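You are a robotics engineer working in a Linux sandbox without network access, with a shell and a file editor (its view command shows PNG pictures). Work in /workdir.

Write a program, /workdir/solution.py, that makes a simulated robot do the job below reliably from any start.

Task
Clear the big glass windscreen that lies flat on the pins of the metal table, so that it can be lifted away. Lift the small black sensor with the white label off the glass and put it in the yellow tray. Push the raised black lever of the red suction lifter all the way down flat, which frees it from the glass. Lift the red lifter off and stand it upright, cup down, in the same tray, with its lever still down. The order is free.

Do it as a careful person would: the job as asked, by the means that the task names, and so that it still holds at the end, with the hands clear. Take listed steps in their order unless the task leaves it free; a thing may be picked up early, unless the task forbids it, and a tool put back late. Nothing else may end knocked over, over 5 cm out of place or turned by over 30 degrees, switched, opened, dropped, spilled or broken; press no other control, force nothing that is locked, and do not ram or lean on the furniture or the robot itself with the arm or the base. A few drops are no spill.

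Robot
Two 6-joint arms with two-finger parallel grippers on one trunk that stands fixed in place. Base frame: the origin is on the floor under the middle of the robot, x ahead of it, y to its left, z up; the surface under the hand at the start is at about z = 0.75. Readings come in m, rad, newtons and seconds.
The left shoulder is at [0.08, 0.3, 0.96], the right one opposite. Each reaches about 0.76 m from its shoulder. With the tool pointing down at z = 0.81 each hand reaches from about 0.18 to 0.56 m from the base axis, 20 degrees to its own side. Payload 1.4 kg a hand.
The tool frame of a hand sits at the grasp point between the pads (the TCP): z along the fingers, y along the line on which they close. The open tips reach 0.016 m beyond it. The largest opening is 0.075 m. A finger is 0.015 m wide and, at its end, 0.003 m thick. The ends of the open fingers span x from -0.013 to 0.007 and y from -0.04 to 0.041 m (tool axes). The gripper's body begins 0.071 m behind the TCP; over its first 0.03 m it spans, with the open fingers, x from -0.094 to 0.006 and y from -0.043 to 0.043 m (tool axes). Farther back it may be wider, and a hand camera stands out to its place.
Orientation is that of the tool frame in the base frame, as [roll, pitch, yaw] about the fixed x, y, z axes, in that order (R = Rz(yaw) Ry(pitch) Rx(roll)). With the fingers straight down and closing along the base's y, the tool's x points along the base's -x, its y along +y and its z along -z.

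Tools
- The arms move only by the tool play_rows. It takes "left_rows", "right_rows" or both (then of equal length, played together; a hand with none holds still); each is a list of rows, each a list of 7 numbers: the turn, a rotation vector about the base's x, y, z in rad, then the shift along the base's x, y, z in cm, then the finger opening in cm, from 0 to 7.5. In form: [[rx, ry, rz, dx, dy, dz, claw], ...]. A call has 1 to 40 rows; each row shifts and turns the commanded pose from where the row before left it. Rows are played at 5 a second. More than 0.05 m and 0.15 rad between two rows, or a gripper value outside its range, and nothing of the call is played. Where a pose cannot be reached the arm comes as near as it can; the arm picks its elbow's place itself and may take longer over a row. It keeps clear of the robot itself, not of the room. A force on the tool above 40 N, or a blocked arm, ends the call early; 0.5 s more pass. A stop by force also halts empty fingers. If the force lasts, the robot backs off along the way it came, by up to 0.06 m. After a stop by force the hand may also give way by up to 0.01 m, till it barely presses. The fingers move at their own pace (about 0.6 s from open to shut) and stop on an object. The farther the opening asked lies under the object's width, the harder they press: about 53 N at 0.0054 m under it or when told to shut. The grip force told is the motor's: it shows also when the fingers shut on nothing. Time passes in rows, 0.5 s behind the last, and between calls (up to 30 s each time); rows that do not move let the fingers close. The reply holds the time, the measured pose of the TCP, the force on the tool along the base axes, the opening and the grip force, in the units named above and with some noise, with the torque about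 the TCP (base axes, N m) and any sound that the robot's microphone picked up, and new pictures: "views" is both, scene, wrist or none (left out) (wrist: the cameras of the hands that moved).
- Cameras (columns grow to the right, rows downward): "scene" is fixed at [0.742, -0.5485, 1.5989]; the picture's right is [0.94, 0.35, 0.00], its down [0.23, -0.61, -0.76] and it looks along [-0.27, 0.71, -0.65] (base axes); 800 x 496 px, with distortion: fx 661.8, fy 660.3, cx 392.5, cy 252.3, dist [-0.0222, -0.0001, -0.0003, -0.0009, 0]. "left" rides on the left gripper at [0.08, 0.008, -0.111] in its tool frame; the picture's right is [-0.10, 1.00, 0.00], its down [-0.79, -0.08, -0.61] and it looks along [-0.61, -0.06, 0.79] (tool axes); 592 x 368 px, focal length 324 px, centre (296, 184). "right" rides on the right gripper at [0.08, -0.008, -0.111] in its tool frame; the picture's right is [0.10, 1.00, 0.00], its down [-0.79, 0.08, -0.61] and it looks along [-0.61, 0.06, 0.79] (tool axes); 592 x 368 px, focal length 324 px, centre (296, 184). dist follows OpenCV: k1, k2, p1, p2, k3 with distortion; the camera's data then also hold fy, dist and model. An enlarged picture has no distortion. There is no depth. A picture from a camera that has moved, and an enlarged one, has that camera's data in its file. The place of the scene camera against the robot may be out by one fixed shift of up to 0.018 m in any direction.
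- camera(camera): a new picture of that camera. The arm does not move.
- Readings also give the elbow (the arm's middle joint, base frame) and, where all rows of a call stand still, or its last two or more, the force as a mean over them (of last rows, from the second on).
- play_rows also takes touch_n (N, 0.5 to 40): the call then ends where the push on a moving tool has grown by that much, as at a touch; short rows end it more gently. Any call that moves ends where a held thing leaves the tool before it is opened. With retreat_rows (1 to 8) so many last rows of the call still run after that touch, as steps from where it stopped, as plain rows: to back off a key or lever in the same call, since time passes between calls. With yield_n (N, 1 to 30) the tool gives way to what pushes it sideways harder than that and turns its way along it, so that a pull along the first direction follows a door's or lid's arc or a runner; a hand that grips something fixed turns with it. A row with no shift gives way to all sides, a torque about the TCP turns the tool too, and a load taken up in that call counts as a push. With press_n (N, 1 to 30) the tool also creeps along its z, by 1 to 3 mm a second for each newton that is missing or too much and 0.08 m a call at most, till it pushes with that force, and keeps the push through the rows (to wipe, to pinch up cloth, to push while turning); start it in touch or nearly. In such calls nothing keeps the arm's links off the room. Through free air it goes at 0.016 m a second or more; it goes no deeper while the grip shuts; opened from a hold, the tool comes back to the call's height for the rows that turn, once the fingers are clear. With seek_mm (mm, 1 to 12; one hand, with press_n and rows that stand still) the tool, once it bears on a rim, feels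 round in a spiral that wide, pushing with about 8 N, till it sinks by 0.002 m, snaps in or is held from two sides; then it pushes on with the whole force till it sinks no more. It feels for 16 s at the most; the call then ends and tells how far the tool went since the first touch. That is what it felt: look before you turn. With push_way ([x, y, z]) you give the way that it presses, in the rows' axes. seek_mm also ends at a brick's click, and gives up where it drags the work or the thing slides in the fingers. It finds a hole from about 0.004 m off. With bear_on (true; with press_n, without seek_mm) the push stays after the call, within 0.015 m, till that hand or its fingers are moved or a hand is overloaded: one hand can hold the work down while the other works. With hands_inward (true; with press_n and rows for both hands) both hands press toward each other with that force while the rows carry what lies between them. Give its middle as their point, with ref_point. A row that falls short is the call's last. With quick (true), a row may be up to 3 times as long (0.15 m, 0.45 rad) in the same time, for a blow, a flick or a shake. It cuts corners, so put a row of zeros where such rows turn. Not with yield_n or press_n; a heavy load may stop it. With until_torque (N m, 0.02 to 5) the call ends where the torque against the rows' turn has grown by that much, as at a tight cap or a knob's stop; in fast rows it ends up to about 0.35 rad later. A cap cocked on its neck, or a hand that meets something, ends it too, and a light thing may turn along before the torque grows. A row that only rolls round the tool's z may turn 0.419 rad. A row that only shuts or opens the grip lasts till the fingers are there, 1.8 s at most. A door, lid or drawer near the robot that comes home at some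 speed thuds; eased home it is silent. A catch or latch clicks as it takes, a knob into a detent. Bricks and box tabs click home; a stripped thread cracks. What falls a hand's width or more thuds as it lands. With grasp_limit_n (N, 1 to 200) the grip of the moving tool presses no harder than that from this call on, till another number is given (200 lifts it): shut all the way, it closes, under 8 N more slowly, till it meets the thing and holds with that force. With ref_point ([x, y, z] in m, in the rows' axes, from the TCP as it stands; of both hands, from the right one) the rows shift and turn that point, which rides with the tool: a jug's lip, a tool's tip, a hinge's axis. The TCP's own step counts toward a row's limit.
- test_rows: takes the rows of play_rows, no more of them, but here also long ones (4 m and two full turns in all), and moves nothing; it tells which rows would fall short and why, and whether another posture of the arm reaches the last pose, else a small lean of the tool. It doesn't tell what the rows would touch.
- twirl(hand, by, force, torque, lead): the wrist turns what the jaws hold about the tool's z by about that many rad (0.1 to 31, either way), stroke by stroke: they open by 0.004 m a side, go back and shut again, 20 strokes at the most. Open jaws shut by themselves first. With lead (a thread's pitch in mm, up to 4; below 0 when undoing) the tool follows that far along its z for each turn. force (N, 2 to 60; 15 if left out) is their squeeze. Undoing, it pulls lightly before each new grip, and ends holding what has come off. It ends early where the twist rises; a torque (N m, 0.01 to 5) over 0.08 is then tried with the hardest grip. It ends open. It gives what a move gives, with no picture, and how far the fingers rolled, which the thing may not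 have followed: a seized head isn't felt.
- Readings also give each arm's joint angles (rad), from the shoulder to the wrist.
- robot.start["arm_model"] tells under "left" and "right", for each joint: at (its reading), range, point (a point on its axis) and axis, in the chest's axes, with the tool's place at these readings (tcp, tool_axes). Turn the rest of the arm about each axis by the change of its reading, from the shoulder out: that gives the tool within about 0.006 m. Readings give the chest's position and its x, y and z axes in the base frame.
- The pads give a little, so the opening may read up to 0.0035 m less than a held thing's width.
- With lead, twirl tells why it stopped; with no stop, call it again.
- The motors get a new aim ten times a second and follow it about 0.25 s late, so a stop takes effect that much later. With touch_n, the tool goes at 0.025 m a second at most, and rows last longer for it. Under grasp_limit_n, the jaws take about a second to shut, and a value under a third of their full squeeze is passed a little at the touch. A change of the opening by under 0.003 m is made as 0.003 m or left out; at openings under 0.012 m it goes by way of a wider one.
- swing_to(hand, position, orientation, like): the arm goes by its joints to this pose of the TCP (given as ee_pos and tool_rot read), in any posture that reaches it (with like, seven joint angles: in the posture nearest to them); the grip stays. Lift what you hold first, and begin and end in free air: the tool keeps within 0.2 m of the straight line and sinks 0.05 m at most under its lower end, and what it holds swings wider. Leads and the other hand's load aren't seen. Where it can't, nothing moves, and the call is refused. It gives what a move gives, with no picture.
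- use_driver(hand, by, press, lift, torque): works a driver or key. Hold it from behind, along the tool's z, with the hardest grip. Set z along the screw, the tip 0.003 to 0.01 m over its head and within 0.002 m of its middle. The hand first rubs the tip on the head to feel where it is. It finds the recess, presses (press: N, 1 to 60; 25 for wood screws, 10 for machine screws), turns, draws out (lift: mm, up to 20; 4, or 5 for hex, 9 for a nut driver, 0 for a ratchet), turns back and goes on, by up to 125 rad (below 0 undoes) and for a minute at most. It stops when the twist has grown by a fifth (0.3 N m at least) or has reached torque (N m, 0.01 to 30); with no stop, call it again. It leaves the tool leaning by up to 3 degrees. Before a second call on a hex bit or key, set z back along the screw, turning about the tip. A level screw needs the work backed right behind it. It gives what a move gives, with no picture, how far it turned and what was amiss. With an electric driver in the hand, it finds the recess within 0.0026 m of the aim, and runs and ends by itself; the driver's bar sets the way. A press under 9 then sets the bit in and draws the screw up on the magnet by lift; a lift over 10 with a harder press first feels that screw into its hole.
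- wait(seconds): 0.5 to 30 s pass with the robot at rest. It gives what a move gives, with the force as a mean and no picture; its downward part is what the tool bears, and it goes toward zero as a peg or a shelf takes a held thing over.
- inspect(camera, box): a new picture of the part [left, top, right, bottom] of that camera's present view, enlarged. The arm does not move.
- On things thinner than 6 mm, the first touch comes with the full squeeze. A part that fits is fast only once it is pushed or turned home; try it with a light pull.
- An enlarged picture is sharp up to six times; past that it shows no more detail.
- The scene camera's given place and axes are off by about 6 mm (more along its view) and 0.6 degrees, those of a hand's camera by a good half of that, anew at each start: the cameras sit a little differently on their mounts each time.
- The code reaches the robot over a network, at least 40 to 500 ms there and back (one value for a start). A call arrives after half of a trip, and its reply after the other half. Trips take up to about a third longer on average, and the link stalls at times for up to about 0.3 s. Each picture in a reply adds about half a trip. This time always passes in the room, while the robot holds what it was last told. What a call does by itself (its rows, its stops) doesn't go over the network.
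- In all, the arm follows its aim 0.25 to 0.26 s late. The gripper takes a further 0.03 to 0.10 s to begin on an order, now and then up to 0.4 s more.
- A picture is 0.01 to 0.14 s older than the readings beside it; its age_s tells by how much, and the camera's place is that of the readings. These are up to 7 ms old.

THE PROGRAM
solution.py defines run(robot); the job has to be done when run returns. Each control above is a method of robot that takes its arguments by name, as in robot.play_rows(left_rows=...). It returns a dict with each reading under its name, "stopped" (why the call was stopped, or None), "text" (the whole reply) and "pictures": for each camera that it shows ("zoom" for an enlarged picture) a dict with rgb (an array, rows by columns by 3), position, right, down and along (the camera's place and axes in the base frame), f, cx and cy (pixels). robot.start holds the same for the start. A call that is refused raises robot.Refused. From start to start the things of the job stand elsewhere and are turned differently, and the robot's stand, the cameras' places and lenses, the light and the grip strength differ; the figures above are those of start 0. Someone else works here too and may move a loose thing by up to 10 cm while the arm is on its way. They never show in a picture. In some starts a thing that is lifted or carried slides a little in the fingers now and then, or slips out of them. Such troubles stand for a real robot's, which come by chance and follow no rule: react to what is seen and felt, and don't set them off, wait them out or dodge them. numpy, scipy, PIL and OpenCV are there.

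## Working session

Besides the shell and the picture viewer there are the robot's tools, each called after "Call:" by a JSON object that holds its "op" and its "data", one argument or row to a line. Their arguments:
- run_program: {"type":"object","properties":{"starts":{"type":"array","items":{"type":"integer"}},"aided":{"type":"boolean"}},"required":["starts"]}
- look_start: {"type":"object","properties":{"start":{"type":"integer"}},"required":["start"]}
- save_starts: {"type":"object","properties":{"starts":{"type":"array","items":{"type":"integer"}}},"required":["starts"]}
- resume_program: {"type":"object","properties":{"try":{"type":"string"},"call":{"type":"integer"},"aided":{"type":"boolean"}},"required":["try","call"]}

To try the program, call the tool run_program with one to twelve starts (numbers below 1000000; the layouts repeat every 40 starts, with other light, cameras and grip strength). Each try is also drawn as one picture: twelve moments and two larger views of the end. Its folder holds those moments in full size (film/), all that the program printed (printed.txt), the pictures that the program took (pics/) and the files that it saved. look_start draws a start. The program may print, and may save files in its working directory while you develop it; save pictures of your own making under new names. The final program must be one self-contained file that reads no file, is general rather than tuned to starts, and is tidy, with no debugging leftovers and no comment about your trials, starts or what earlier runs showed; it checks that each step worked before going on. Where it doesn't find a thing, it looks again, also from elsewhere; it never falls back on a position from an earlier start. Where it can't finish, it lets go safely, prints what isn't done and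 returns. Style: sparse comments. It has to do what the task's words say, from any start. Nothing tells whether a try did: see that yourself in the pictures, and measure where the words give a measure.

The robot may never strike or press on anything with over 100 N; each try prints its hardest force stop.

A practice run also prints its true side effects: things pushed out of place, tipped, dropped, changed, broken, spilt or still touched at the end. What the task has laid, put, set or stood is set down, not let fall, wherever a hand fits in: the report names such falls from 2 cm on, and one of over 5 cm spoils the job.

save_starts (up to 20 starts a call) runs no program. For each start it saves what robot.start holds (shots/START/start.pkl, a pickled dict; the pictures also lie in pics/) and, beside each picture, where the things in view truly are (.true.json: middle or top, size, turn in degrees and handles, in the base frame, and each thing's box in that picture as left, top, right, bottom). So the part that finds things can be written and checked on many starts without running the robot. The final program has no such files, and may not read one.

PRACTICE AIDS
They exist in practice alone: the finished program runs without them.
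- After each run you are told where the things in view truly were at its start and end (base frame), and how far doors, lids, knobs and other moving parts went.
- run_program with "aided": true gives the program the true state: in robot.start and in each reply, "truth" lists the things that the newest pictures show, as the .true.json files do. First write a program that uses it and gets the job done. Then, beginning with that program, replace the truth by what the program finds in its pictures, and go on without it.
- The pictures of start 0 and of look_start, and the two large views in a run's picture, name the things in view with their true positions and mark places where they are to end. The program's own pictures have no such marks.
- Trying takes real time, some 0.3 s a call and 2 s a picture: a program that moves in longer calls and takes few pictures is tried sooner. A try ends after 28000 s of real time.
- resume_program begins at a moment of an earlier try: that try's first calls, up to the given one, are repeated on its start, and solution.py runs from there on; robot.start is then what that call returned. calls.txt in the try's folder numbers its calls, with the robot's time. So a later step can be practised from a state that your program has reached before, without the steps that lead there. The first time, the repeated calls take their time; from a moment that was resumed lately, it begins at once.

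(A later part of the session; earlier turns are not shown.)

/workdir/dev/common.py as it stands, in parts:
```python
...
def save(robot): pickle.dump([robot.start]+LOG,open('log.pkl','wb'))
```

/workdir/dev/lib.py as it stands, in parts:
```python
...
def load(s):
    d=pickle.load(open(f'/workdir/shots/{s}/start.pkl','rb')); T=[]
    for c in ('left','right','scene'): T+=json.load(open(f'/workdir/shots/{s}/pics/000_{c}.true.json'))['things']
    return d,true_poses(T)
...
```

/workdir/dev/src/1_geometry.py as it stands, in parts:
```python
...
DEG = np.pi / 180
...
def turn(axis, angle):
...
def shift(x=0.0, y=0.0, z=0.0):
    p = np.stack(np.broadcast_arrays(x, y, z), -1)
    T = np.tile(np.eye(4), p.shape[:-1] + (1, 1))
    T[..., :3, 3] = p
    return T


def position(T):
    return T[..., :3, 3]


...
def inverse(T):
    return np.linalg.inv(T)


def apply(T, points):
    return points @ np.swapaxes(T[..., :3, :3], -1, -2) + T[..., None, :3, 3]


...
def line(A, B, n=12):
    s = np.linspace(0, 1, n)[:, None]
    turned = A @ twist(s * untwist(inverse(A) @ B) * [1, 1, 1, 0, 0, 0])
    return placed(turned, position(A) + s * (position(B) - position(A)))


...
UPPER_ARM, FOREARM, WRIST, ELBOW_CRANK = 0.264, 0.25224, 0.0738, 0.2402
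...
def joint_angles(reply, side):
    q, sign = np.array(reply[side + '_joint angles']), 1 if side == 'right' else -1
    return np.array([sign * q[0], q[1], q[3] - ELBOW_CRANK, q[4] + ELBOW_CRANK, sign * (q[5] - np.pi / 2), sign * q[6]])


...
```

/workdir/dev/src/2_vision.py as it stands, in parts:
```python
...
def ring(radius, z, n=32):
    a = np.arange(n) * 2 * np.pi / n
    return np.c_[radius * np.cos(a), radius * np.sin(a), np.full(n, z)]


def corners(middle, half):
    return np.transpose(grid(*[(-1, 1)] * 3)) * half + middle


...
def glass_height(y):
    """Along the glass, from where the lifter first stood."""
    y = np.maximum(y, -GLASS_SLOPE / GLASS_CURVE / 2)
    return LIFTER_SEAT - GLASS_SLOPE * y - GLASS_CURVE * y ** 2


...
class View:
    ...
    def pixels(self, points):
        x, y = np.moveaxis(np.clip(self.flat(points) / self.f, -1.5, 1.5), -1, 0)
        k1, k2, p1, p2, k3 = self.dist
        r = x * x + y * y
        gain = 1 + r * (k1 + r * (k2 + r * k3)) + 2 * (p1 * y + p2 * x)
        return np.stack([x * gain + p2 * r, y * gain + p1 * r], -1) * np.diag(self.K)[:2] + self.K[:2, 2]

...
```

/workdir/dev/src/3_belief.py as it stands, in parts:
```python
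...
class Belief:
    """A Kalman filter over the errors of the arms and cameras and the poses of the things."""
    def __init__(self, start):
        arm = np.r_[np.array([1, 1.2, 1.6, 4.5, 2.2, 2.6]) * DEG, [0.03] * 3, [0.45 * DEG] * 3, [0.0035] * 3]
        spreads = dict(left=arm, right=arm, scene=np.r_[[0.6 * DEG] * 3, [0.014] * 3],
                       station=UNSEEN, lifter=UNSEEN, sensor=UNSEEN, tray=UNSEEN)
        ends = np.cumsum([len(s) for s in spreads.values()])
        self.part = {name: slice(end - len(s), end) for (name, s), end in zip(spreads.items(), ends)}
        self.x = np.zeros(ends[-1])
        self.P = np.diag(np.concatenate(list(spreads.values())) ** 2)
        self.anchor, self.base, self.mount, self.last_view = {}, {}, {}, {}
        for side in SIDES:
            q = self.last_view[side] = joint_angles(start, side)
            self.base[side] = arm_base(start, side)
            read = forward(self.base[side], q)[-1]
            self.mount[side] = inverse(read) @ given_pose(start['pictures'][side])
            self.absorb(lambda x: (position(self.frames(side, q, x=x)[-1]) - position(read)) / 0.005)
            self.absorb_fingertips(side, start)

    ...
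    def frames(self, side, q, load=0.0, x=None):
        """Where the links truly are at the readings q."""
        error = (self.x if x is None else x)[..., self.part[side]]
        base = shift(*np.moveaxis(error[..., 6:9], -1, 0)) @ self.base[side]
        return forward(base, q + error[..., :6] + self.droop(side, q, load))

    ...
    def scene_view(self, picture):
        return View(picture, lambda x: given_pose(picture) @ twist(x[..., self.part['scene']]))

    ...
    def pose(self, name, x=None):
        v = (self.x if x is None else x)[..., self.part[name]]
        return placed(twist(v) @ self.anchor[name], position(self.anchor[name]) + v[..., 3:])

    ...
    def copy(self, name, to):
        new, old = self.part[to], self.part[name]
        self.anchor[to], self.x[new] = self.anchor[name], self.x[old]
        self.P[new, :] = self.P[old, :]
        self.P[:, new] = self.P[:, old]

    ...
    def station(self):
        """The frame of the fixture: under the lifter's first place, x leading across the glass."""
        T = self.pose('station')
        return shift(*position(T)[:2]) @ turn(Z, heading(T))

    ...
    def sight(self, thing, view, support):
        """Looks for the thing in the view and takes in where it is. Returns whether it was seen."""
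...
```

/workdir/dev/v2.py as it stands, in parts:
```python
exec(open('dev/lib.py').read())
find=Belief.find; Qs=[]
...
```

View /workdir/dev/m.png

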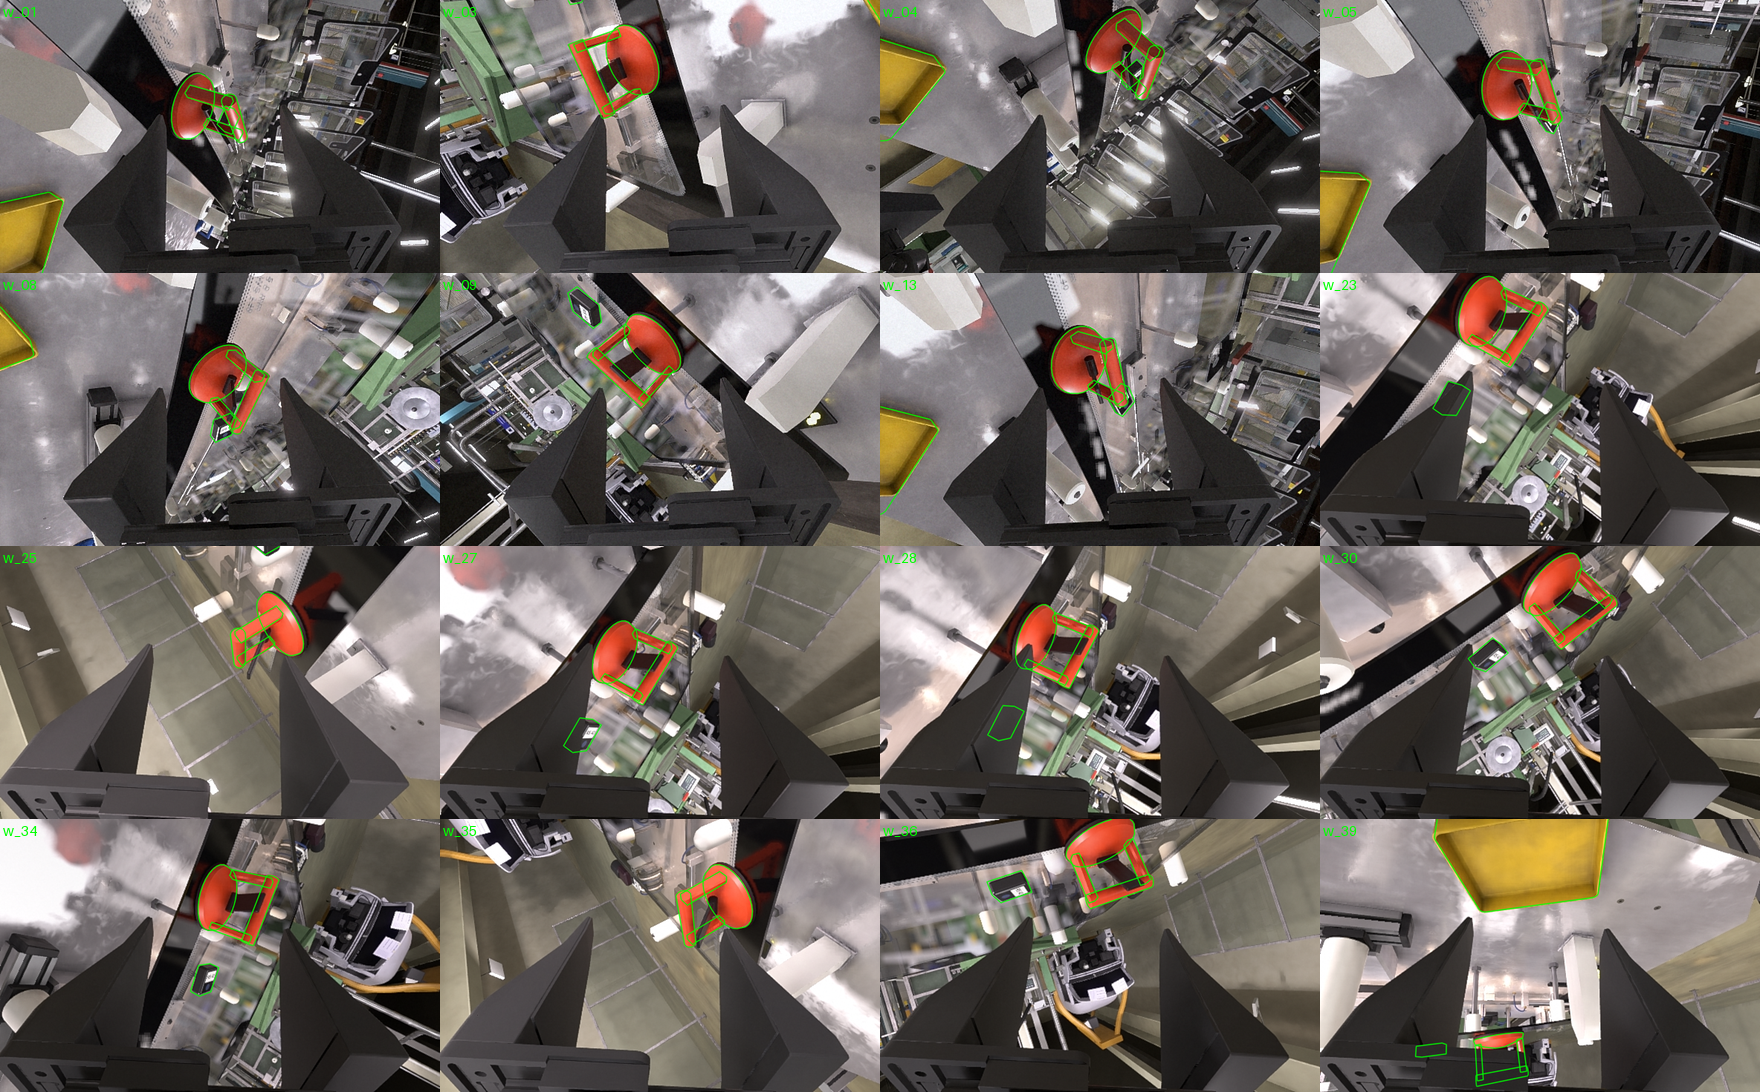

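```bash
cd /workdir; cat > dev/src/4_room.py <<'EOF'


# ---------------------------------------------------------------- clearance

def strand(points, radius, spacing=0.012):
    """Spheres (x, y, z, radius) along a polyline."""
    points = np.array(points, float)
    runs = [np.linspace(a, b, 2 + int(np.linalg.norm(b - a) / spacing))[1:] for a, b in zip(points, points[1:])]
    points = np.vstack([points[:1]] + runs)
    return np.c_[points, np.full(len(points), radius)]


def finger(sign, opening):
    y = opening / 2
    edges = [[(0.0055, y, 0.0155), (0.0055, y, -0.071)],
             [(0.0055, y + 0.003, 0.0155), (0.0055, y + 0.009, -0.02), (0.0055, y + 0.021, -0.06)],
             [(-0.004, y + 0.002, 0.0155), (-0.014, y + 0.005, 0), (-0.04, y + 0.013, -0.03), (-0.09, y + 0.02, -0.06)]]
    return np.vstack([strand(edge, 0) for edge in edges]) * [1, sign, 1, 1]


def hand_spheres(opening, camera):
    fingers = np.vstack([finger(-1, opening), finger(1, opening)])
    fingers[:, 3] = np.where(fingers[:, 2] > -0.022, -0.006, 0)     # the tips are known best and may come closer
    palm = [(0, -0.036, -0.08), (0, 0.036, -0.08), (-0.088, 0.036, -0.08), (-0.088, -0.036, -0.08), (0, -0.036, -0.08)]
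    return np.vstack([fingers, strand(palm, 0.008, 0.02), strand([(-0.044, 0, -0.115), (-0.044, 0, -0.165)], 0.032, 0.03),
                      strand([(-0.02, 0, -0.125), camera], 0.006, 0.02), [[*camera, 0.017]]])


LINK_SPHERES = {1: strand([(0, 0, 0), (0, 0, UPPER_ARM)], 0.045, 0.06),
                2: strand([(-0.03, 0, 0), (-0.05, 0, 0.06), (0, 0, FOREARM)], 0.04, 0.05),
                3: np.array([[-0.03, 0, 0.04, 0.035]]),
                4: np.array([[-0.05, 0, 0, 0.04]])}
LIFTER_SPHERES = np.c_[np.vstack([ring(CUP_RADIUS, 0, 28), ring(0.03, 0, 6),
                                  [(-LEVER_LENGTH, y, PIVOT_HEIGHT - 0.003) for y in (-0.013, 0.013)]]), np.zeros(36)]
SENSOR_SPHERES = np.vstack([strand([(x * SENSOR_HALF[0], y * SENSOR_HALF[1], z)
                                    for x, y in ((-1, -1), (1, -1), (1, 1), (-1, 1), (-1, -1))], 0, 0.015)
                            for z in (0, SENSOR_HEIGHT)])


def spheres_at(T, spheres):
    points = apply(T, spheres[:, :3])
    return np.concatenate([points, np.broadcast_to(spheres[:, 3:], points.shape[:-1] + (1,))], -1)


def block(frame, x, y, z, rounding=0.0):
    """An upright block between the given bounds in a frame."""
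    bounds = np.array([x, y, z], float)
    return inverse(frame @ shift(*bounds.mean(1))), (bounds[:, 1] - bounds[:, 0]) / 2, rounding


def post(frame, x, y, radius, z):
    return block(frame, (x - radius, x + radius), (y - radius, y + radius), z, radius)


def distances(blocks, points):
    """From each point to the nearest block; negative inside."""
    nearest = np.full(points.shape[:-1], np.inf)
    for T, half, rounding in blocks:
        x, y, z = np.moveaxis(np.abs(points @ T[:3, :3].T + T[:3, 3]) - half + [rounding, rounding, 0], -1, 0)
        flat = np.hypot(np.maximum(x, 0), np.maximum(y, 0)) + np.minimum(np.maximum(x, y), 0) - rounding
        nearest = np.minimum(nearest, np.hypot(np.maximum(flat, 0), np.maximum(z, 0)) + np.minimum(np.maximum(flat, z), 0))
    return nearest


def gap(blocks, spheres):
    return (distances(blocks, spheres[..., :3]) - spheres[..., 3]).min(-1)


def fixture_blocks(station):
    blocks = [block(station, (-0.435, 1), (-1.5, 0.6), (0.6, TABLE_TOP)),
              block(station, (-0.04, 1), (-1.5, 0.3), (TABLE_TOP, 0.92)),
              block(station, (-0.149, -0.103), (-0.75, -0.215), (TABLE_TOP, 0.808)),
              block(station, (-0.16, -0.09), (0.16, 0.21), (TABLE_TOP, 1.005)),
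              *(post(station, -0.126, y, 0.031, (0.8, 1.0)) for y in (-0.291, -0.661))]
    bounds = (0.32, 0.08, -0.1, -0.24, -0.4, -1.2)
    for high, low in zip(bounds, bounds[1:]):
        rise = glass_height(high) - glass_height(low)
        pane = station @ shift(0, low, glass_height(low) + 0.0005) @ turn(X, rise / (high - low))
        blocks.append(block(pane, (GLASS_EDGE, 1), (0, high - low), (-0.015, 0)))
    return blocks


def trunk_blocks():
    return [block(np.eye(4), (-0.1, 0.17), (-0.43, 0.43), (0.79, 0.85)), post(np.eye(4), -0.03, 0, 0.04, (0.85, 2))]


def tray_blocks(T):
    (x, y), z = TRAY_HALF, (-0.02, TRAY_HEIGHT)
    return [block(T @ turn(Z, a), *sides, z) for a in (0, np.pi)
            for sides in (((x - TRAY_WALL, x), (-y, y)), ((-x, x), (y - TRAY_WALL, y)))]


def sensor_blocks(T):
    return [block(T, SENSOR_HALF[0] * np.array([-1, 1]), SENSOR_HALF[1] * np.array([-1, 1]), (-0.02, SENSOR_HEIGHT), 0.004)]


def lifter_blocks(T):
    return [post(T, 0, 0, CUP_RADIUS, (-0.02, 0.016)), post(T, 0, 0, 0.035, (0, 0.024)),
            post(T @ shift(z=BAR_HEIGHT) @ turn(X, np.pi / 2), 0, 0, BAR_RADIUS, (-BAR_HALF, BAR_HALF)),
            *(post(T, 0, y, 0.009, (0, BAR_HEIGHT)) for y in (-0.0488, 0.0488))]


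def lever_blocks(T, angle):
    return [block(T @ shift(z=PIVOT_HEIGHT) @ turn(Y, angle), (-LEVER_LENGTH, 0), (-0.013, 0.013), (-0.003, 0.003))]
EOF
mv dev/src/4_arm.py dev/src/5_arm.py
cat > dev/v3.py <<'EOF'
exec(open('dev/lib.py').read())
L=pickle.load(open('runs/010_start0/log.pkl','rb')); d=L[0]; _,T=load(0)
b=Belief(d)
b.x[0:9]=np.r_[np.array([-0.3,1.1,-1.7,6.5,-1.2,-0.3])*DEG,np.array([18.8,4.7,1.4])/1000]; b.x[15:24]=np.r_[np.array([0.2,0,0.2,-4.3,-0.5,0.])*DEG,np.array([-16.7,-4.9,7])/1000]
v=b.scene_view(d['pictures']['scene'])
for n in T: b.put(n,T[n],np.ones(6)*1e-4)
b.copy('lifter','station')
for th,s in((LIFTER,'glass'),(TRAY,'table'),(SENSOR,'glass')): b.sight(th,v,s)
print(b.x[30:36]*1000)
def show(view,qs,w,k=1):
    im=cv2.resize(view.rgb,None,fx=k,fy=k,interpolation=cv2.INTER_CUBIC); C=inverse(view.pose(b.x))
    for side,q in qs.items():
        F=b.frames(side,q); S=np.vstack([spheres_at(F[-1],hand_spheres(w,position(b.mount[side])))]+[spheres_at(F[i],s) for i,s in LINK_SPHERES.items()])
        c=apply(C,S[:,:3])
        for u,z,r in zip(view.pixels(c),c[:,2],S[:,3]): cv2.circle(im,(int(u[0]*k),int(u[1]*k)),max(1,int(k*r*view.f/z)),(0,255,0),1,cv2.LINE_AA)
    for Tb,h,r in fixture_blocks(b.station())[2:7]+trunk_blocks()+lever_blocks(b.pose('lifter'),LEVER_RAISED):
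        c=apply(C@inverse(Tb),corners([0,0,0],h)); u=view.pixels(c)*k
        for i in range(8):
            for j in(1,2,4):
                if i&j==0: cv2.line(im,tuple(map(int,u[i])),tuple(map(int,u[i|j])),(255,0,255),1,cv2.LINE_AA)
    return im
Image.fromarray(show(v,{s:joint_angles(d,s) for s in SIDES},0.075,2)).save('/tmp/a.png')
e=[e for e in L[1:] if e['tag']=='drag'][6]
j=json.load(open('runs/010_start0/pics/019_zoom.json')); j['rgb']=np.array(Image.open('runs/010_start0/pics/019_zoom.png').convert('RGB'))
Image.fromarray(show(b.scene_view(j),{'right':e['q']},0,1)).save('/tmp/b.png')
EOF
python3 dev/v3.py; python3 - <<'EOF'
from PIL import Image
a=Image.open('/tmp/a.png').crop((0,0,1300,992)); b=Image.open('/tmp/b.png')
M=Image.new('RGB',(1300,992+500)); M.paste(a,(0,0)); M.paste(b,(0,992)); M.save('/workdir/dev/m.png')
EOF
```

```text
[ 9.4 -2.9 -5.4 -6.6 10.4 -7.4]
```

View /workdir/dev/m.png

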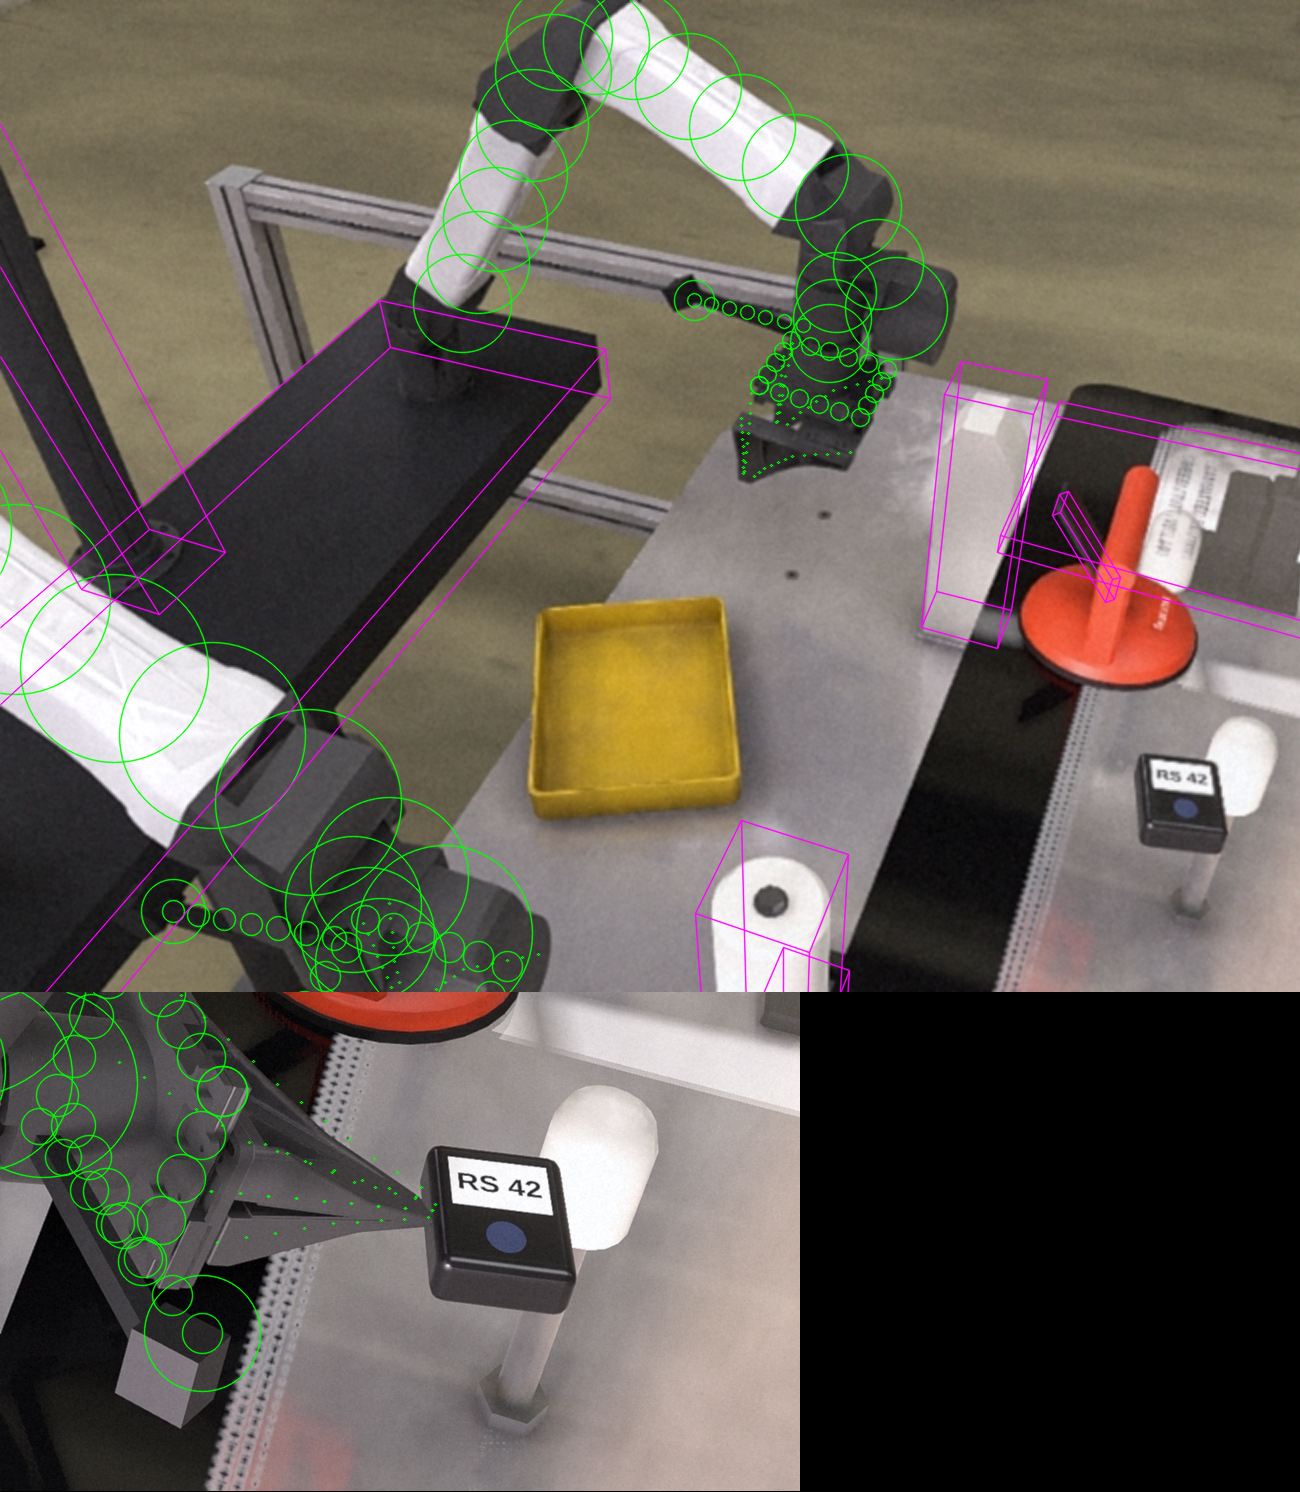

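```bash
cd /workdir; ls; ls dev dev/src; wc -l dev/src/*; cat dev/src/1_geometry.py
```

```text
dev
pics
runs
shots
solution.py
start0
dev:
cal.pkl
cal1.py
cal2.py
cal3.py
cal4.py
cal5.py
common.py
e1.py
e2.py
e3.py
e4.py
e5.py
e6.py
e7.py
e8.py
env0.py
envguess.py
fitshape.py
fr.py
k2.py
k3.py
k4.py
k5.py
k6.py
k7.py
kin.py
lib.py
m.png
m2.png
mont.py
o0.png
o1.png
o2.png
o3.png
o4.png
s1.py
sheet0.png
sheet1.png
sheet2.png
sheet3.png
src
t1.py
tab.py
tips0.py
tips1.py
truth.py
v1.py
v2.py
v3.py
vis.py

dev/src:
1_geometry.py
2_vision.py
3_belief.py
4_room.py
5_arm.py
  136 dev/src/1_geometry.py
  270 dev/src/2_vision.py
  162 dev/src/3_belief.py
  104 dev/src/4_room.py
  100 dev/src/5_arm.py
  772 total
"""Clears the windscreen: the sensor and the released suction lifter go into the yellow tray."""
import cv2
import numpy as np
from scipy.ndimage import binary_fill_holes
from scipy.optimize import least_squares
from scipy.spatial.transform import Rotation

DEG = np.pi / 180
X, Y, Z = 0, 1, 2


class Setback(Exception):
    """A step did not work out."""


# ---------------------------------------------------------------- poses (4 x 4, with any leading axes)

def turn(axis, angle):
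    T = np.zeros(np.shape(angle) + (4, 4))
    i, j = (axis + 1) % 3, (axis + 2) % 3
    T[..., axis, axis] = T[..., 3, 3] = 1
    T[..., i, i] = T[..., j, j] = np.cos(angle)
    T[..., j, i] = np.sin(angle)
    T[..., i, j] = -np.sin(angle)
    return T


def shift(x=0.0, y=0.0, z=0.0):
    p = np.stack(np.broadcast_arrays(x, y, z), -1)
    T = np.tile(np.eye(4), p.shape[:-1] + (1, 1))
    T[..., :3, 3] = p
    return T


def position(T):
    return T[..., :3, 3]


def heading(T):
    return np.arctan2(T[..., 1, 0], T[..., 0, 0])


def tilt(T):
    return np.arccos(np.clip(T[..., 2, 2], -1, 1))


def inverse(T):
    return np.linalg.inv(T)


def apply(T, points):
    return points @ np.swapaxes(T[..., :3, :3], -1, -2) + T[..., None, :3, 3]


def placed(T, point, local=(0, 0, 0)):
    """T's orientation, with its point `local` at `point`."""
    offset = np.asarray(point) - (position(T) + np.einsum('...ij,...j->...i', T[..., :3, :3], local))
    return shift(*np.moveaxis(offset, -1, 0)) @ T


def twist(v):
    """The pose for [rotation vector, shift]."""
    T = shift(*np.moveaxis(v[..., 3:], -1, 0))
    T[..., :3, :3] = Rotation.from_rotvec(v[..., :3]).as_matrix()
    return T


def untwist(T):
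    return np.concatenate([Rotation.from_matrix(T[..., :3, :3]).as_rotvec(), position(T)], -1)


def pointing(azimuth, lean, roll=0.0):
    """Fingers leaning from straight down toward `azimuth`."""
    return turn(Z, azimuth) @ turn(Y, np.pi - lean) @ turn(Z, roll)


def line(A, B, n=12):
    s = np.linspace(0, 1, n)[:, None]
    turned = A @ twist(s * untwist(inverse(A) @ B) * [1, 1, 1, 0, 0, 0])
    return placed(turned, position(A) + s * (position(B) - position(A)))


def grid(*axes):
    return [a.ravel() for a in np.meshgrid(*axes, indexing='ij')]


# ---------------------------------------------------------------- kinematics

UPPER_ARM, FOREARM, WRIST, ELBOW_CRANK = 0.264, 0.25224, 0.0738, 0.2402
JOINT_AXES = (Z, Y, Y, Y, X, Z)
JOINT_PLACES = (shift(), shift(x=0.02), shift(z=UPPER_ARM), shift(z=FOREARM), shift(z=WRIST), shift())
TOOL = shift(0.0441, 0, 0.1667)
JOINT_LOW = np.array([-2.4, -1.4, 0.1, -1.22, -1.4, -1.87])
JOINT_HIGH = np.array([2.4, 1.95, 2.76, 1.7, 1.4, 1.87])


def forward(base, q):
    """The frames of the six joints and of the tool."""
    frames = [base]
    for k, (axis, place) in enumerate(zip(JOINT_AXES, JOINT_PLACES)):
        frames.append(frames[-1] @ place @ turn(axis, q[..., k]))
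    return frames[1:] + [frames[-1] @ TOOL]


def backward(base, T):
    """Joint angles for a tool pose; the elbow comes out straight where the pose is too far."""
    W = inverse(base) @ T @ inverse(TOOL)
    swing = np.arctan2(W[..., 1, 3], W[..., 0, 3])
    M = turn(Z, -swing) @ W
    pitch = np.arctan2(M[..., 0, 2], M[..., 2, 2]) % (2 * np.pi)
    out, up = M[..., 0, 3] - 0.02 - WRIST * np.sin(pitch), M[..., 2, 3] - WRIST * np.cos(pitch)
    elbow = np.arccos(np.clip((out ** 2 + up ** 2 - UPPER_ARM ** 2 - FOREARM ** 2) / (2 * UPPER_ARM * FOREARM), -1, 1))
    shoulder = np.arctan2(out, up) - np.arctan2(FOREARM * np.sin(elbow), UPPER_ARM + FOREARM * np.cos(elbow))
    yaw = -np.arcsin(np.clip(M[..., 1, 2], -1, 1))
    return np.stack([swing, shoulder, elbow, pitch - shoulder - elbow, yaw, np.arctan2(M[..., 1, 0], M[..., 1, 1])], -1)


def leverage(frames, local):
    """Joint torques for one newton that hangs from a point of the tool."""
    point = position(frames[-1] @ shift(*local))
    return np.stack([-np.cross(F[..., :3, axis], point - position(F))[..., 2]
                     for F, axis in zip(frames, JOINT_AXES)], -1)


def slack(q):
    return np.minimum(q - JOINT_LOW, JOINT_HIGH - q).min(-1)


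def joint_angles(reply, side):
    q, sign = np.array(reply[side + '_joint angles']), 1 if side == 'right' else -1
    return np.array([sign * q[0], q[1], q[3] - ELBOW_CRANK, q[4] + ELBOW_CRANK, sign * (q[5] - np.pi / 2), sign * q[6]])


def arm_base(start, side):
    points = np.array(start['arm_model'][side]['point']) + start['chest position']
    return shift(points[0, X], points[0, Y], points[1, Z])
```

```bash
cd /workdir; cat dev/src/2_vision.py
```

```text
# ---------------------------------------------------------------- the things' shapes (origin: middle of the foot)

TABLE_TOP, TRAY_FLOOR = 0.75, 0.004
TRAY_HALF, TRAY_HEIGHT, TRAY_WALL = np.array([0.1, 0.08]), 0.035, 0.004
SENSOR_HALF, SENSOR_HEIGHT = np.array([0.023, 0.028]), 0.022
CUP_RADIUS, BAR_HEIGHT, BAR_RADIUS, BAR_HALF = 0.059, 0.0858, 0.0107, 0.0565
PIVOT_HEIGHT, LEVER_LENGTH, LEVER_RAISED = 0.0354, 0.072, 52 * DEG
LIFTER_SEAT, GLASS_SLOPE, GLASS_CURVE, GLASS_EDGE = 0.9568, 0.1, 0.13, -0.09


def ring(radius, z, n=32):
    a = np.arange(n) * 2 * np.pi / n
    return np.c_[radius * np.cos(a), radius * np.sin(a), np.full(n, z)]


def corners(middle, half):
    return np.transpose(grid(*[(-1, 1)] * 3)) * half + middle


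LIFTER_RED = [np.vstack([ring(0.058, 0.0035), ring(0.0546, 0.013), ring(0.0346, 0.0198), ring(0.012, 0.026)]),
              np.vstack([ring(BAR_RADIUS, y, 20) for y in (-BAR_HALF, BAR_HALF)])[:, [0, 2, 1]] + [0, 0, BAR_HEIGHT],
              *(corners([0, y, 0.05], [0.0079, 0.0055, 0.036]) for y in (-0.0488, 0.0488))]
TRAY_YELLOW = [np.vstack([ring(0.009, 0, 16) + c
                          for c in corners([0, 0, TRAY_HEIGHT / 2], [*TRAY_HALF - 0.009, TRAY_HEIGHT / 2])])]


def glass_height(y):
    """Along the glass, from where the lifter first stood."""
    y = np.maximum(y, -GLASS_SLOPE / GLASS_CURVE / 2)
    return LIFTER_SEAT - GLASS_SLOPE * y - GLASS_CURVE * y ** 2


def sensor_face(x, y):
    """Brightness of the sensor's top: a white label with a line of print, a blue dot, black round them."""
    label = np.clip(0.5 + np.minimum(0.0173 - np.abs(x), 0.011 - np.abs(y - 0.0105)) / 0.001, 0, 1)
    dot = np.clip(0.5 + (0.0067 - np.hypot(x, y + 0.0127)) / 0.001, 0, 1)
    return label + 0.35 * dot - 0.45 * ((np.abs(x) < 0.014) & (np.abs(y - 0.0105) < 0.0038))


# ---------------------------------------------------------------- pictures

def blur(image, sigma):
    return cv2.GaussianBlur(image.astype(np.float32), (0, 0), sigma)


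def given_pose(picture):
    T = shift(*picture['position'])
    T[:3, :3] = Rotation.from_matrix(np.array([picture['right'], picture['down'], picture['along']]).T).as_matrix()
    return T


class View:
    """A picture, and its camera's pose as a function of the filter's state. Points are in camera axes."""

    def __init__(self, picture, pose):
        self.rgb, self.pose, self.f = np.asarray(picture['rgb']), pose, float(picture['f'])
        self.size = np.array(self.rgb.shape[1::-1])
        self.K = np.array([[self.f, 0, picture['cx'] - 0.5], [0, picture.get('fy', self.f), picture['cy'] - 0.5], [0, 0, 1]])
        self.dist = np.array(picture.get('dist', np.zeros(5)), float)

    def flat(self, points):
        return self.f * points[..., :2] / np.maximum(points[..., 2:], 0.01)

    def unbent(self, pixels):
        return self.f * cv2.undistortPoints(pixels.reshape(-1, 1, 2).astype(float), self.K, self.dist).reshape(-1, 2)

    def pixels(self, points):
        x, y = np.moveaxis(np.clip(self.flat(points) / self.f, -1.5, 1.5), -1, 0)
        k1, k2, p1, p2, k3 = self.dist
        r = x * x + y * y
        gain = 1 + r * (k1 + r * (k2 + r * k3)) + 2 * (p1 * y + p2 * x)
        return np.stack([x * gain + p2 * r, y * gain + p1 * r], -1) * np.diag(self.K)[:2] + self.K[:2, 2]

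    def sample(self, image, points):
        return cv2.remap(image, self.pixels(points).astype(np.float32), None, cv2.INTER_LINEAR)

    def cover(self, parts, T):
        image = np.zeros(self.rgb.shape[:2], np.uint8)
        for part in parts:
            cv2.fillConvexPoly(image, cv2.convexHull(self.pixels(apply(T, part)).round().astype(np.int32)), 1)
        return image > 0


def edge_points(mask):
    fine = cv2.resize(blur(mask, 0.7), None, fx=3, fy=3) > 0.5
    contours = [c[:, 0] for c in cv2.findContours(fine.astype(np.uint8), cv2.RETR_LIST, cv2.CHAIN_APPROX_NONE)[0]]
    points = np.vstack([c for c in contours if len(c) > 60] + [np.zeros((0, 2))]) / 3 - 1 / 3
    return points[((points > 1) & (points < np.array(mask.shape[::-1]) - 2)).all(1)]


def outside(view, parts, T, points):
    """How far picture points lie outside the outline of convex parts."""
    distances = []
    for part in parts:
        flat = view.flat(apply(T, part))
        hull = flat[cv2.convexHull(flat.astype(np.float32), returnPoints=False).ravel()]
        normals = (np.roll(hull, -1, 0) - hull)[:, ::-1] * [1, -1]
        normals /= np.linalg.norm(normals, axis=1, keepdims=True) + 1e-12
        distances.append((points @ normals.T - (hull * normals).sum(1)).max(1))
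    return np.min(distances, 0)


def fit_pose(residual, T, prior, scales):
    """Refines the pose T in camera axes. Returns it with the residuals and their Jacobian there."""
    for scale in scales:
        result = least_squares(lambda v: np.r_[residual(T @ twist(v), scale), prior(T @ twist(v))], np.zeros(6),
                               x_scale=[0.03] * 3 + [0.002] * 3, max_nfev=15, xtol=1e-4, ftol=1e-4,
                               jac=lambda v: slopes(lambda P: np.r_[residual(P, scale), prior(P)], T, v))
        T = T @ twist(result.x)
    return T, residual(T, scales[-1]), slopes(lambda P: residual(P, scales[-1]), T, np.zeros(6))


def slopes(function, T, v):
    steps = np.diag([2e-3] * 3 + [1e-4] * 3)
    here = function(T @ twist(v))
    return np.stack([(function(P) - here) / step for P, step in zip(T @ twist(v + steps), np.diag(steps))], 1)


class Coloured:
    """A thing known by the outline of its coloured parts."""
    cell, yaws, two_way = 0.004, np.arange(0, 180, 10) * DEG, True

    def evidence(self, view):
        return np.where(self.mask(view), 1, np.where(view.rgb.max(2) < 70, 0, -0.6)).astype(np.float32)

    def match(self, plans, x, y):
        return sum(cv2.filter2D(plan, -1, kernel.astype(np.float32) / np.abs(kernel).sum())
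                   for plan, kernel in zip(plans, self.kernels(x, y))) / len(plans)

    def fit(self, view, T, prior):
        near = view.cover(self.parts, T)
        _, labels = cv2.connectedComponents(self.mask(view, near).astype(np.uint8))
        mask = self.whole(np.isin(labels, labels[near & (labels > 0)]))
        points = edge_points(mask)
        length = len(points) / 3
        if length < 40:
            return None
        points = view.unbent(points[::1 + len(points) // 300])
        grain = max(1.0, 0.0006 * view.f / T[2, 3])

        def residual(P, scale):
            d = outside(view, self.parts, P, points) / (scale * grain)
            return np.sign(d) * np.sqrt(np.log1p(d * d)) * np.sqrt(40 / len(d))

        T, left, jacobian = fit_pose(residual, T, prior, (12, 4, 1))
        d = outside(view, self.parts, T, points) / grain
        covered = view.cover(self.parts, T)
        filled = mask[covered].sum() / max(1, (covered & (self.evidence(view) != 0)).sum())
        outline = np.mean(np.abs(d) < 1.5) * length / (self.girth * view.f / T[2, 3])
        quality = min(outline, 0.6) / 0.6 * min(filled / 0.7, 1) * (1 - 2 * np.mean(d > 3))
        return quality, T, left, jacobian


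class Lifter(Coloured):
    name, parts, girth, layers, radius = 'lifter', LIFTER_RED, 0.55, (0.012, BAR_HEIGHT), 0.085

    def mask(self, view, near=None):
        r, g, b = np.moveaxis(blur(view.rgb, 0.7), -1, 0)
        excess = r - np.maximum(g, b)
        core = (excess > 0.42 * r) & (r > 50)
        if near is None or not (core & near).any():
            return core
        return (excess > 0.5 * np.median(excess[core & near])) & (excess > 0.3 * r)

    def whole(self, mask):
        return mask

    def kernels(self, x, y):
        r, along = np.hypot(x, y), np.abs(y) < BAR_HALF
        return [(r < 0.055) - 1.0 * ((r > 0.066) & (r < 0.084)),
                along * ((np.abs(x) < 0.01) - 0.4 * ((np.abs(x) > 0.016) & (np.abs(x) < 0.032)))]


class Tray(Coloured):
    name, parts, girth, layers, radius = 'tray', TRAY_YELLOW, 0.65, (TRAY_HEIGHT / 2,), 0.18

    def mask(self, view, near=None):
        r, g, b = np.moveaxis(blur(view.rgb, 0.7), -1, 0)
        core = (b < 0.5 * g) & (g > 0.55 * r) & (g < 0.98 * r) & (r > 40)
        if near is None or not (core & near).any():
            return core
        return core & (b < min(0.5, np.median((b / np.maximum(g, 1))[core & near]) + 0.25) * g)

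    def whole(self, mask):
        return binary_fill_holes(mask)

    def kernels(self, x, y):
        beyond = np.maximum(np.abs(x) - TRAY_HALF[0], np.abs(y) - TRAY_HALF[1])
        return [(beyond < 0) - 1.0 * ((beyond > 0.012) & (beyond < 0.04))]


class Sensor:
    """Known by the pattern on its top."""
    name, layers, radius = 'sensor', (SENSOR_HEIGHT,), 0.036
    cell, yaws, two_way = 0.002, np.arange(0, 360, 12) * DEG, False

    def evidence(self, view):
        return blur(view.rgb[..., 2], 0.6)

    def match(self, plans, x, y):
        face = blur(sensor_face(x, y), 0.7)
        top = ((np.abs(x) < SENSOR_HALF[0]) & (np.abs(y) < SENSOR_HALF[1])).astype(np.float32)
        top /= top.sum()
        face = top * (face - (top * face).sum()) / np.sqrt((top * face ** 2).sum() - (top * face).sum() ** 2)
        spread = cv2.filter2D(plans[0] ** 2, -1, top) - cv2.filter2D(plans[0], -1, top) ** 2
        return cv2.filter2D(plans[0], -1, face) / np.sqrt(np.maximum(spread, 0) + 50)

    def fit(self, view, T, prior):
        x, y = np.meshgrid(np.arange(-27, 28) * 0.001, np.arange(-32, 33) * 0.001)
        points, face = np.dstack([x, y, np.full_like(x, SENSOR_HEIGHT)]), sensor_face(x, y)
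        inner = (np.abs(x) < 0.0205) & (np.abs(y) < 0.0255)
        pixel = 1000 * T[2, 3] / view.f
        image = blur(view.rgb[..., 2], max(0.5, 0.4 / pixel))

        def standard(values, sigma):
            values = (blur(values * inner, sigma) / (blur(inner, sigma) + 1e-6))[inner].astype(float)
            return (values - values.mean()) / (values.std() + 1e-3)

        def residual(P, scale):
            seen = standard(view.sample(image, apply(P, points)), scale)
            return (seen - standard(face, np.hypot(scale, 0.8 * pixel))) * 14 / np.sqrt(inner.sum()) * min(3, 2 / pixel)

        T, left, jacobian = fit_pose(residual, T, prior, (3, 1))
        likeness = np.mean(standard(view.sample(image, apply(T, points)), 1.5) * standard(face, np.hypot(1.5, 0.8 * pixel)))
        return (likeness - 0.86) / 0.12, T, left, jacobian


LIFTER, TRAY, SENSOR = Lifter(), Tray(), Sensor()


def search(thing, view, camera, ground, count=3):
    """The likeliest places (x, y, yaw) of a thing; ground(x, y) is its support's height, or nan where it can't be."""
    x, y = np.meshgrid(np.arange(0.05, 1.05, thing.cell), np.arange(-0.9, 0.7, thing.cell))
    z = ground(x, y)
    rows, columns = np.isfinite(z).any(1), np.isfinite(z).any(0)
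    x, y, z = (a[rows][:, columns] for a in (x, y, z))
    evidence, possible = thing.evidence(view), np.isfinite(z)
    z = np.where(possible, z, np.nanmean(z))
    plans = [view.sample(evidence, apply(inverse(camera), np.dstack([x, y, z + height]))) for height in thing.layers]
    n = int(thing.radius / thing.cell)
    u, v = np.meshgrid(*[np.arange(-n, n + 1) * thing.cell] * 2)
    scores = np.array([thing.match(plans, u * np.cos(a) + v * np.sin(a), v * np.cos(a) - u * np.sin(a))
                       for a in thing.yaws])
    best, places = np.where(possible, scores.max(0), -1), []
    while len(places) < count and best.max() > (0.8 * places[0][0] if places else 0.1):
        i = np.unravel_index(best.argmax(), best.shape)
        places.append((best[i], x[i], y[i], thing.yaws[scores[:, i[0], i[1]].argmax()]))
        best[np.hypot(x - x[i], y - y[i]) < thing.radius / 2] = -1
    return [place[1:] for place in places]


def fingertips(rgb, side):
    """The pixels of the two open fingertips, from the best match of their outline."""
    outline = np.array([[-33, 38], [-17, 18], [-3.2, 0.6], [0, 0], [2.8, 0.8], [6.6, 18], [4.5, 48]])
    light = np.log(blur(rgb.mean(2), 0.8) + 12)
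    gx, gy = cv2.Sobel(light, -1, 1, 0) / 8, cv2.Sobel(light, -1, 0, 1) / 8
    roll, tips = turn(Z, -0.1 if side == 'left' else 0.1)[:2, :2], []
    for mirror, column in ((1, 175), (-1, 347)):
        points, score = (outline * [mirror, 1]) @ roll.T, 0
            length = np.linalg.norm(b - a)
            across = np.tanh(mirror * (gx * (b - a)[1] - gy * (b - a)[0]) / length / 0.1).astype(np.float32)
            for u, v in np.linspace(a, b, 20):
                score = score + np.clip(length, 7, 20) * cv2.getRectSubPix(across, (70, 70), (column + 34.5 + u, 149.5 + v))
        score = cv2.resize(score, None, fx=5, fy=5, interpolation=cv2.INTER_CUBIC)
        v, u = np.unravel_index(score.argmax(), score.shape)
        tips.append([column + (u - 2) / 5, 115 + (v - 2) / 5])
    return np.array(tips)
```

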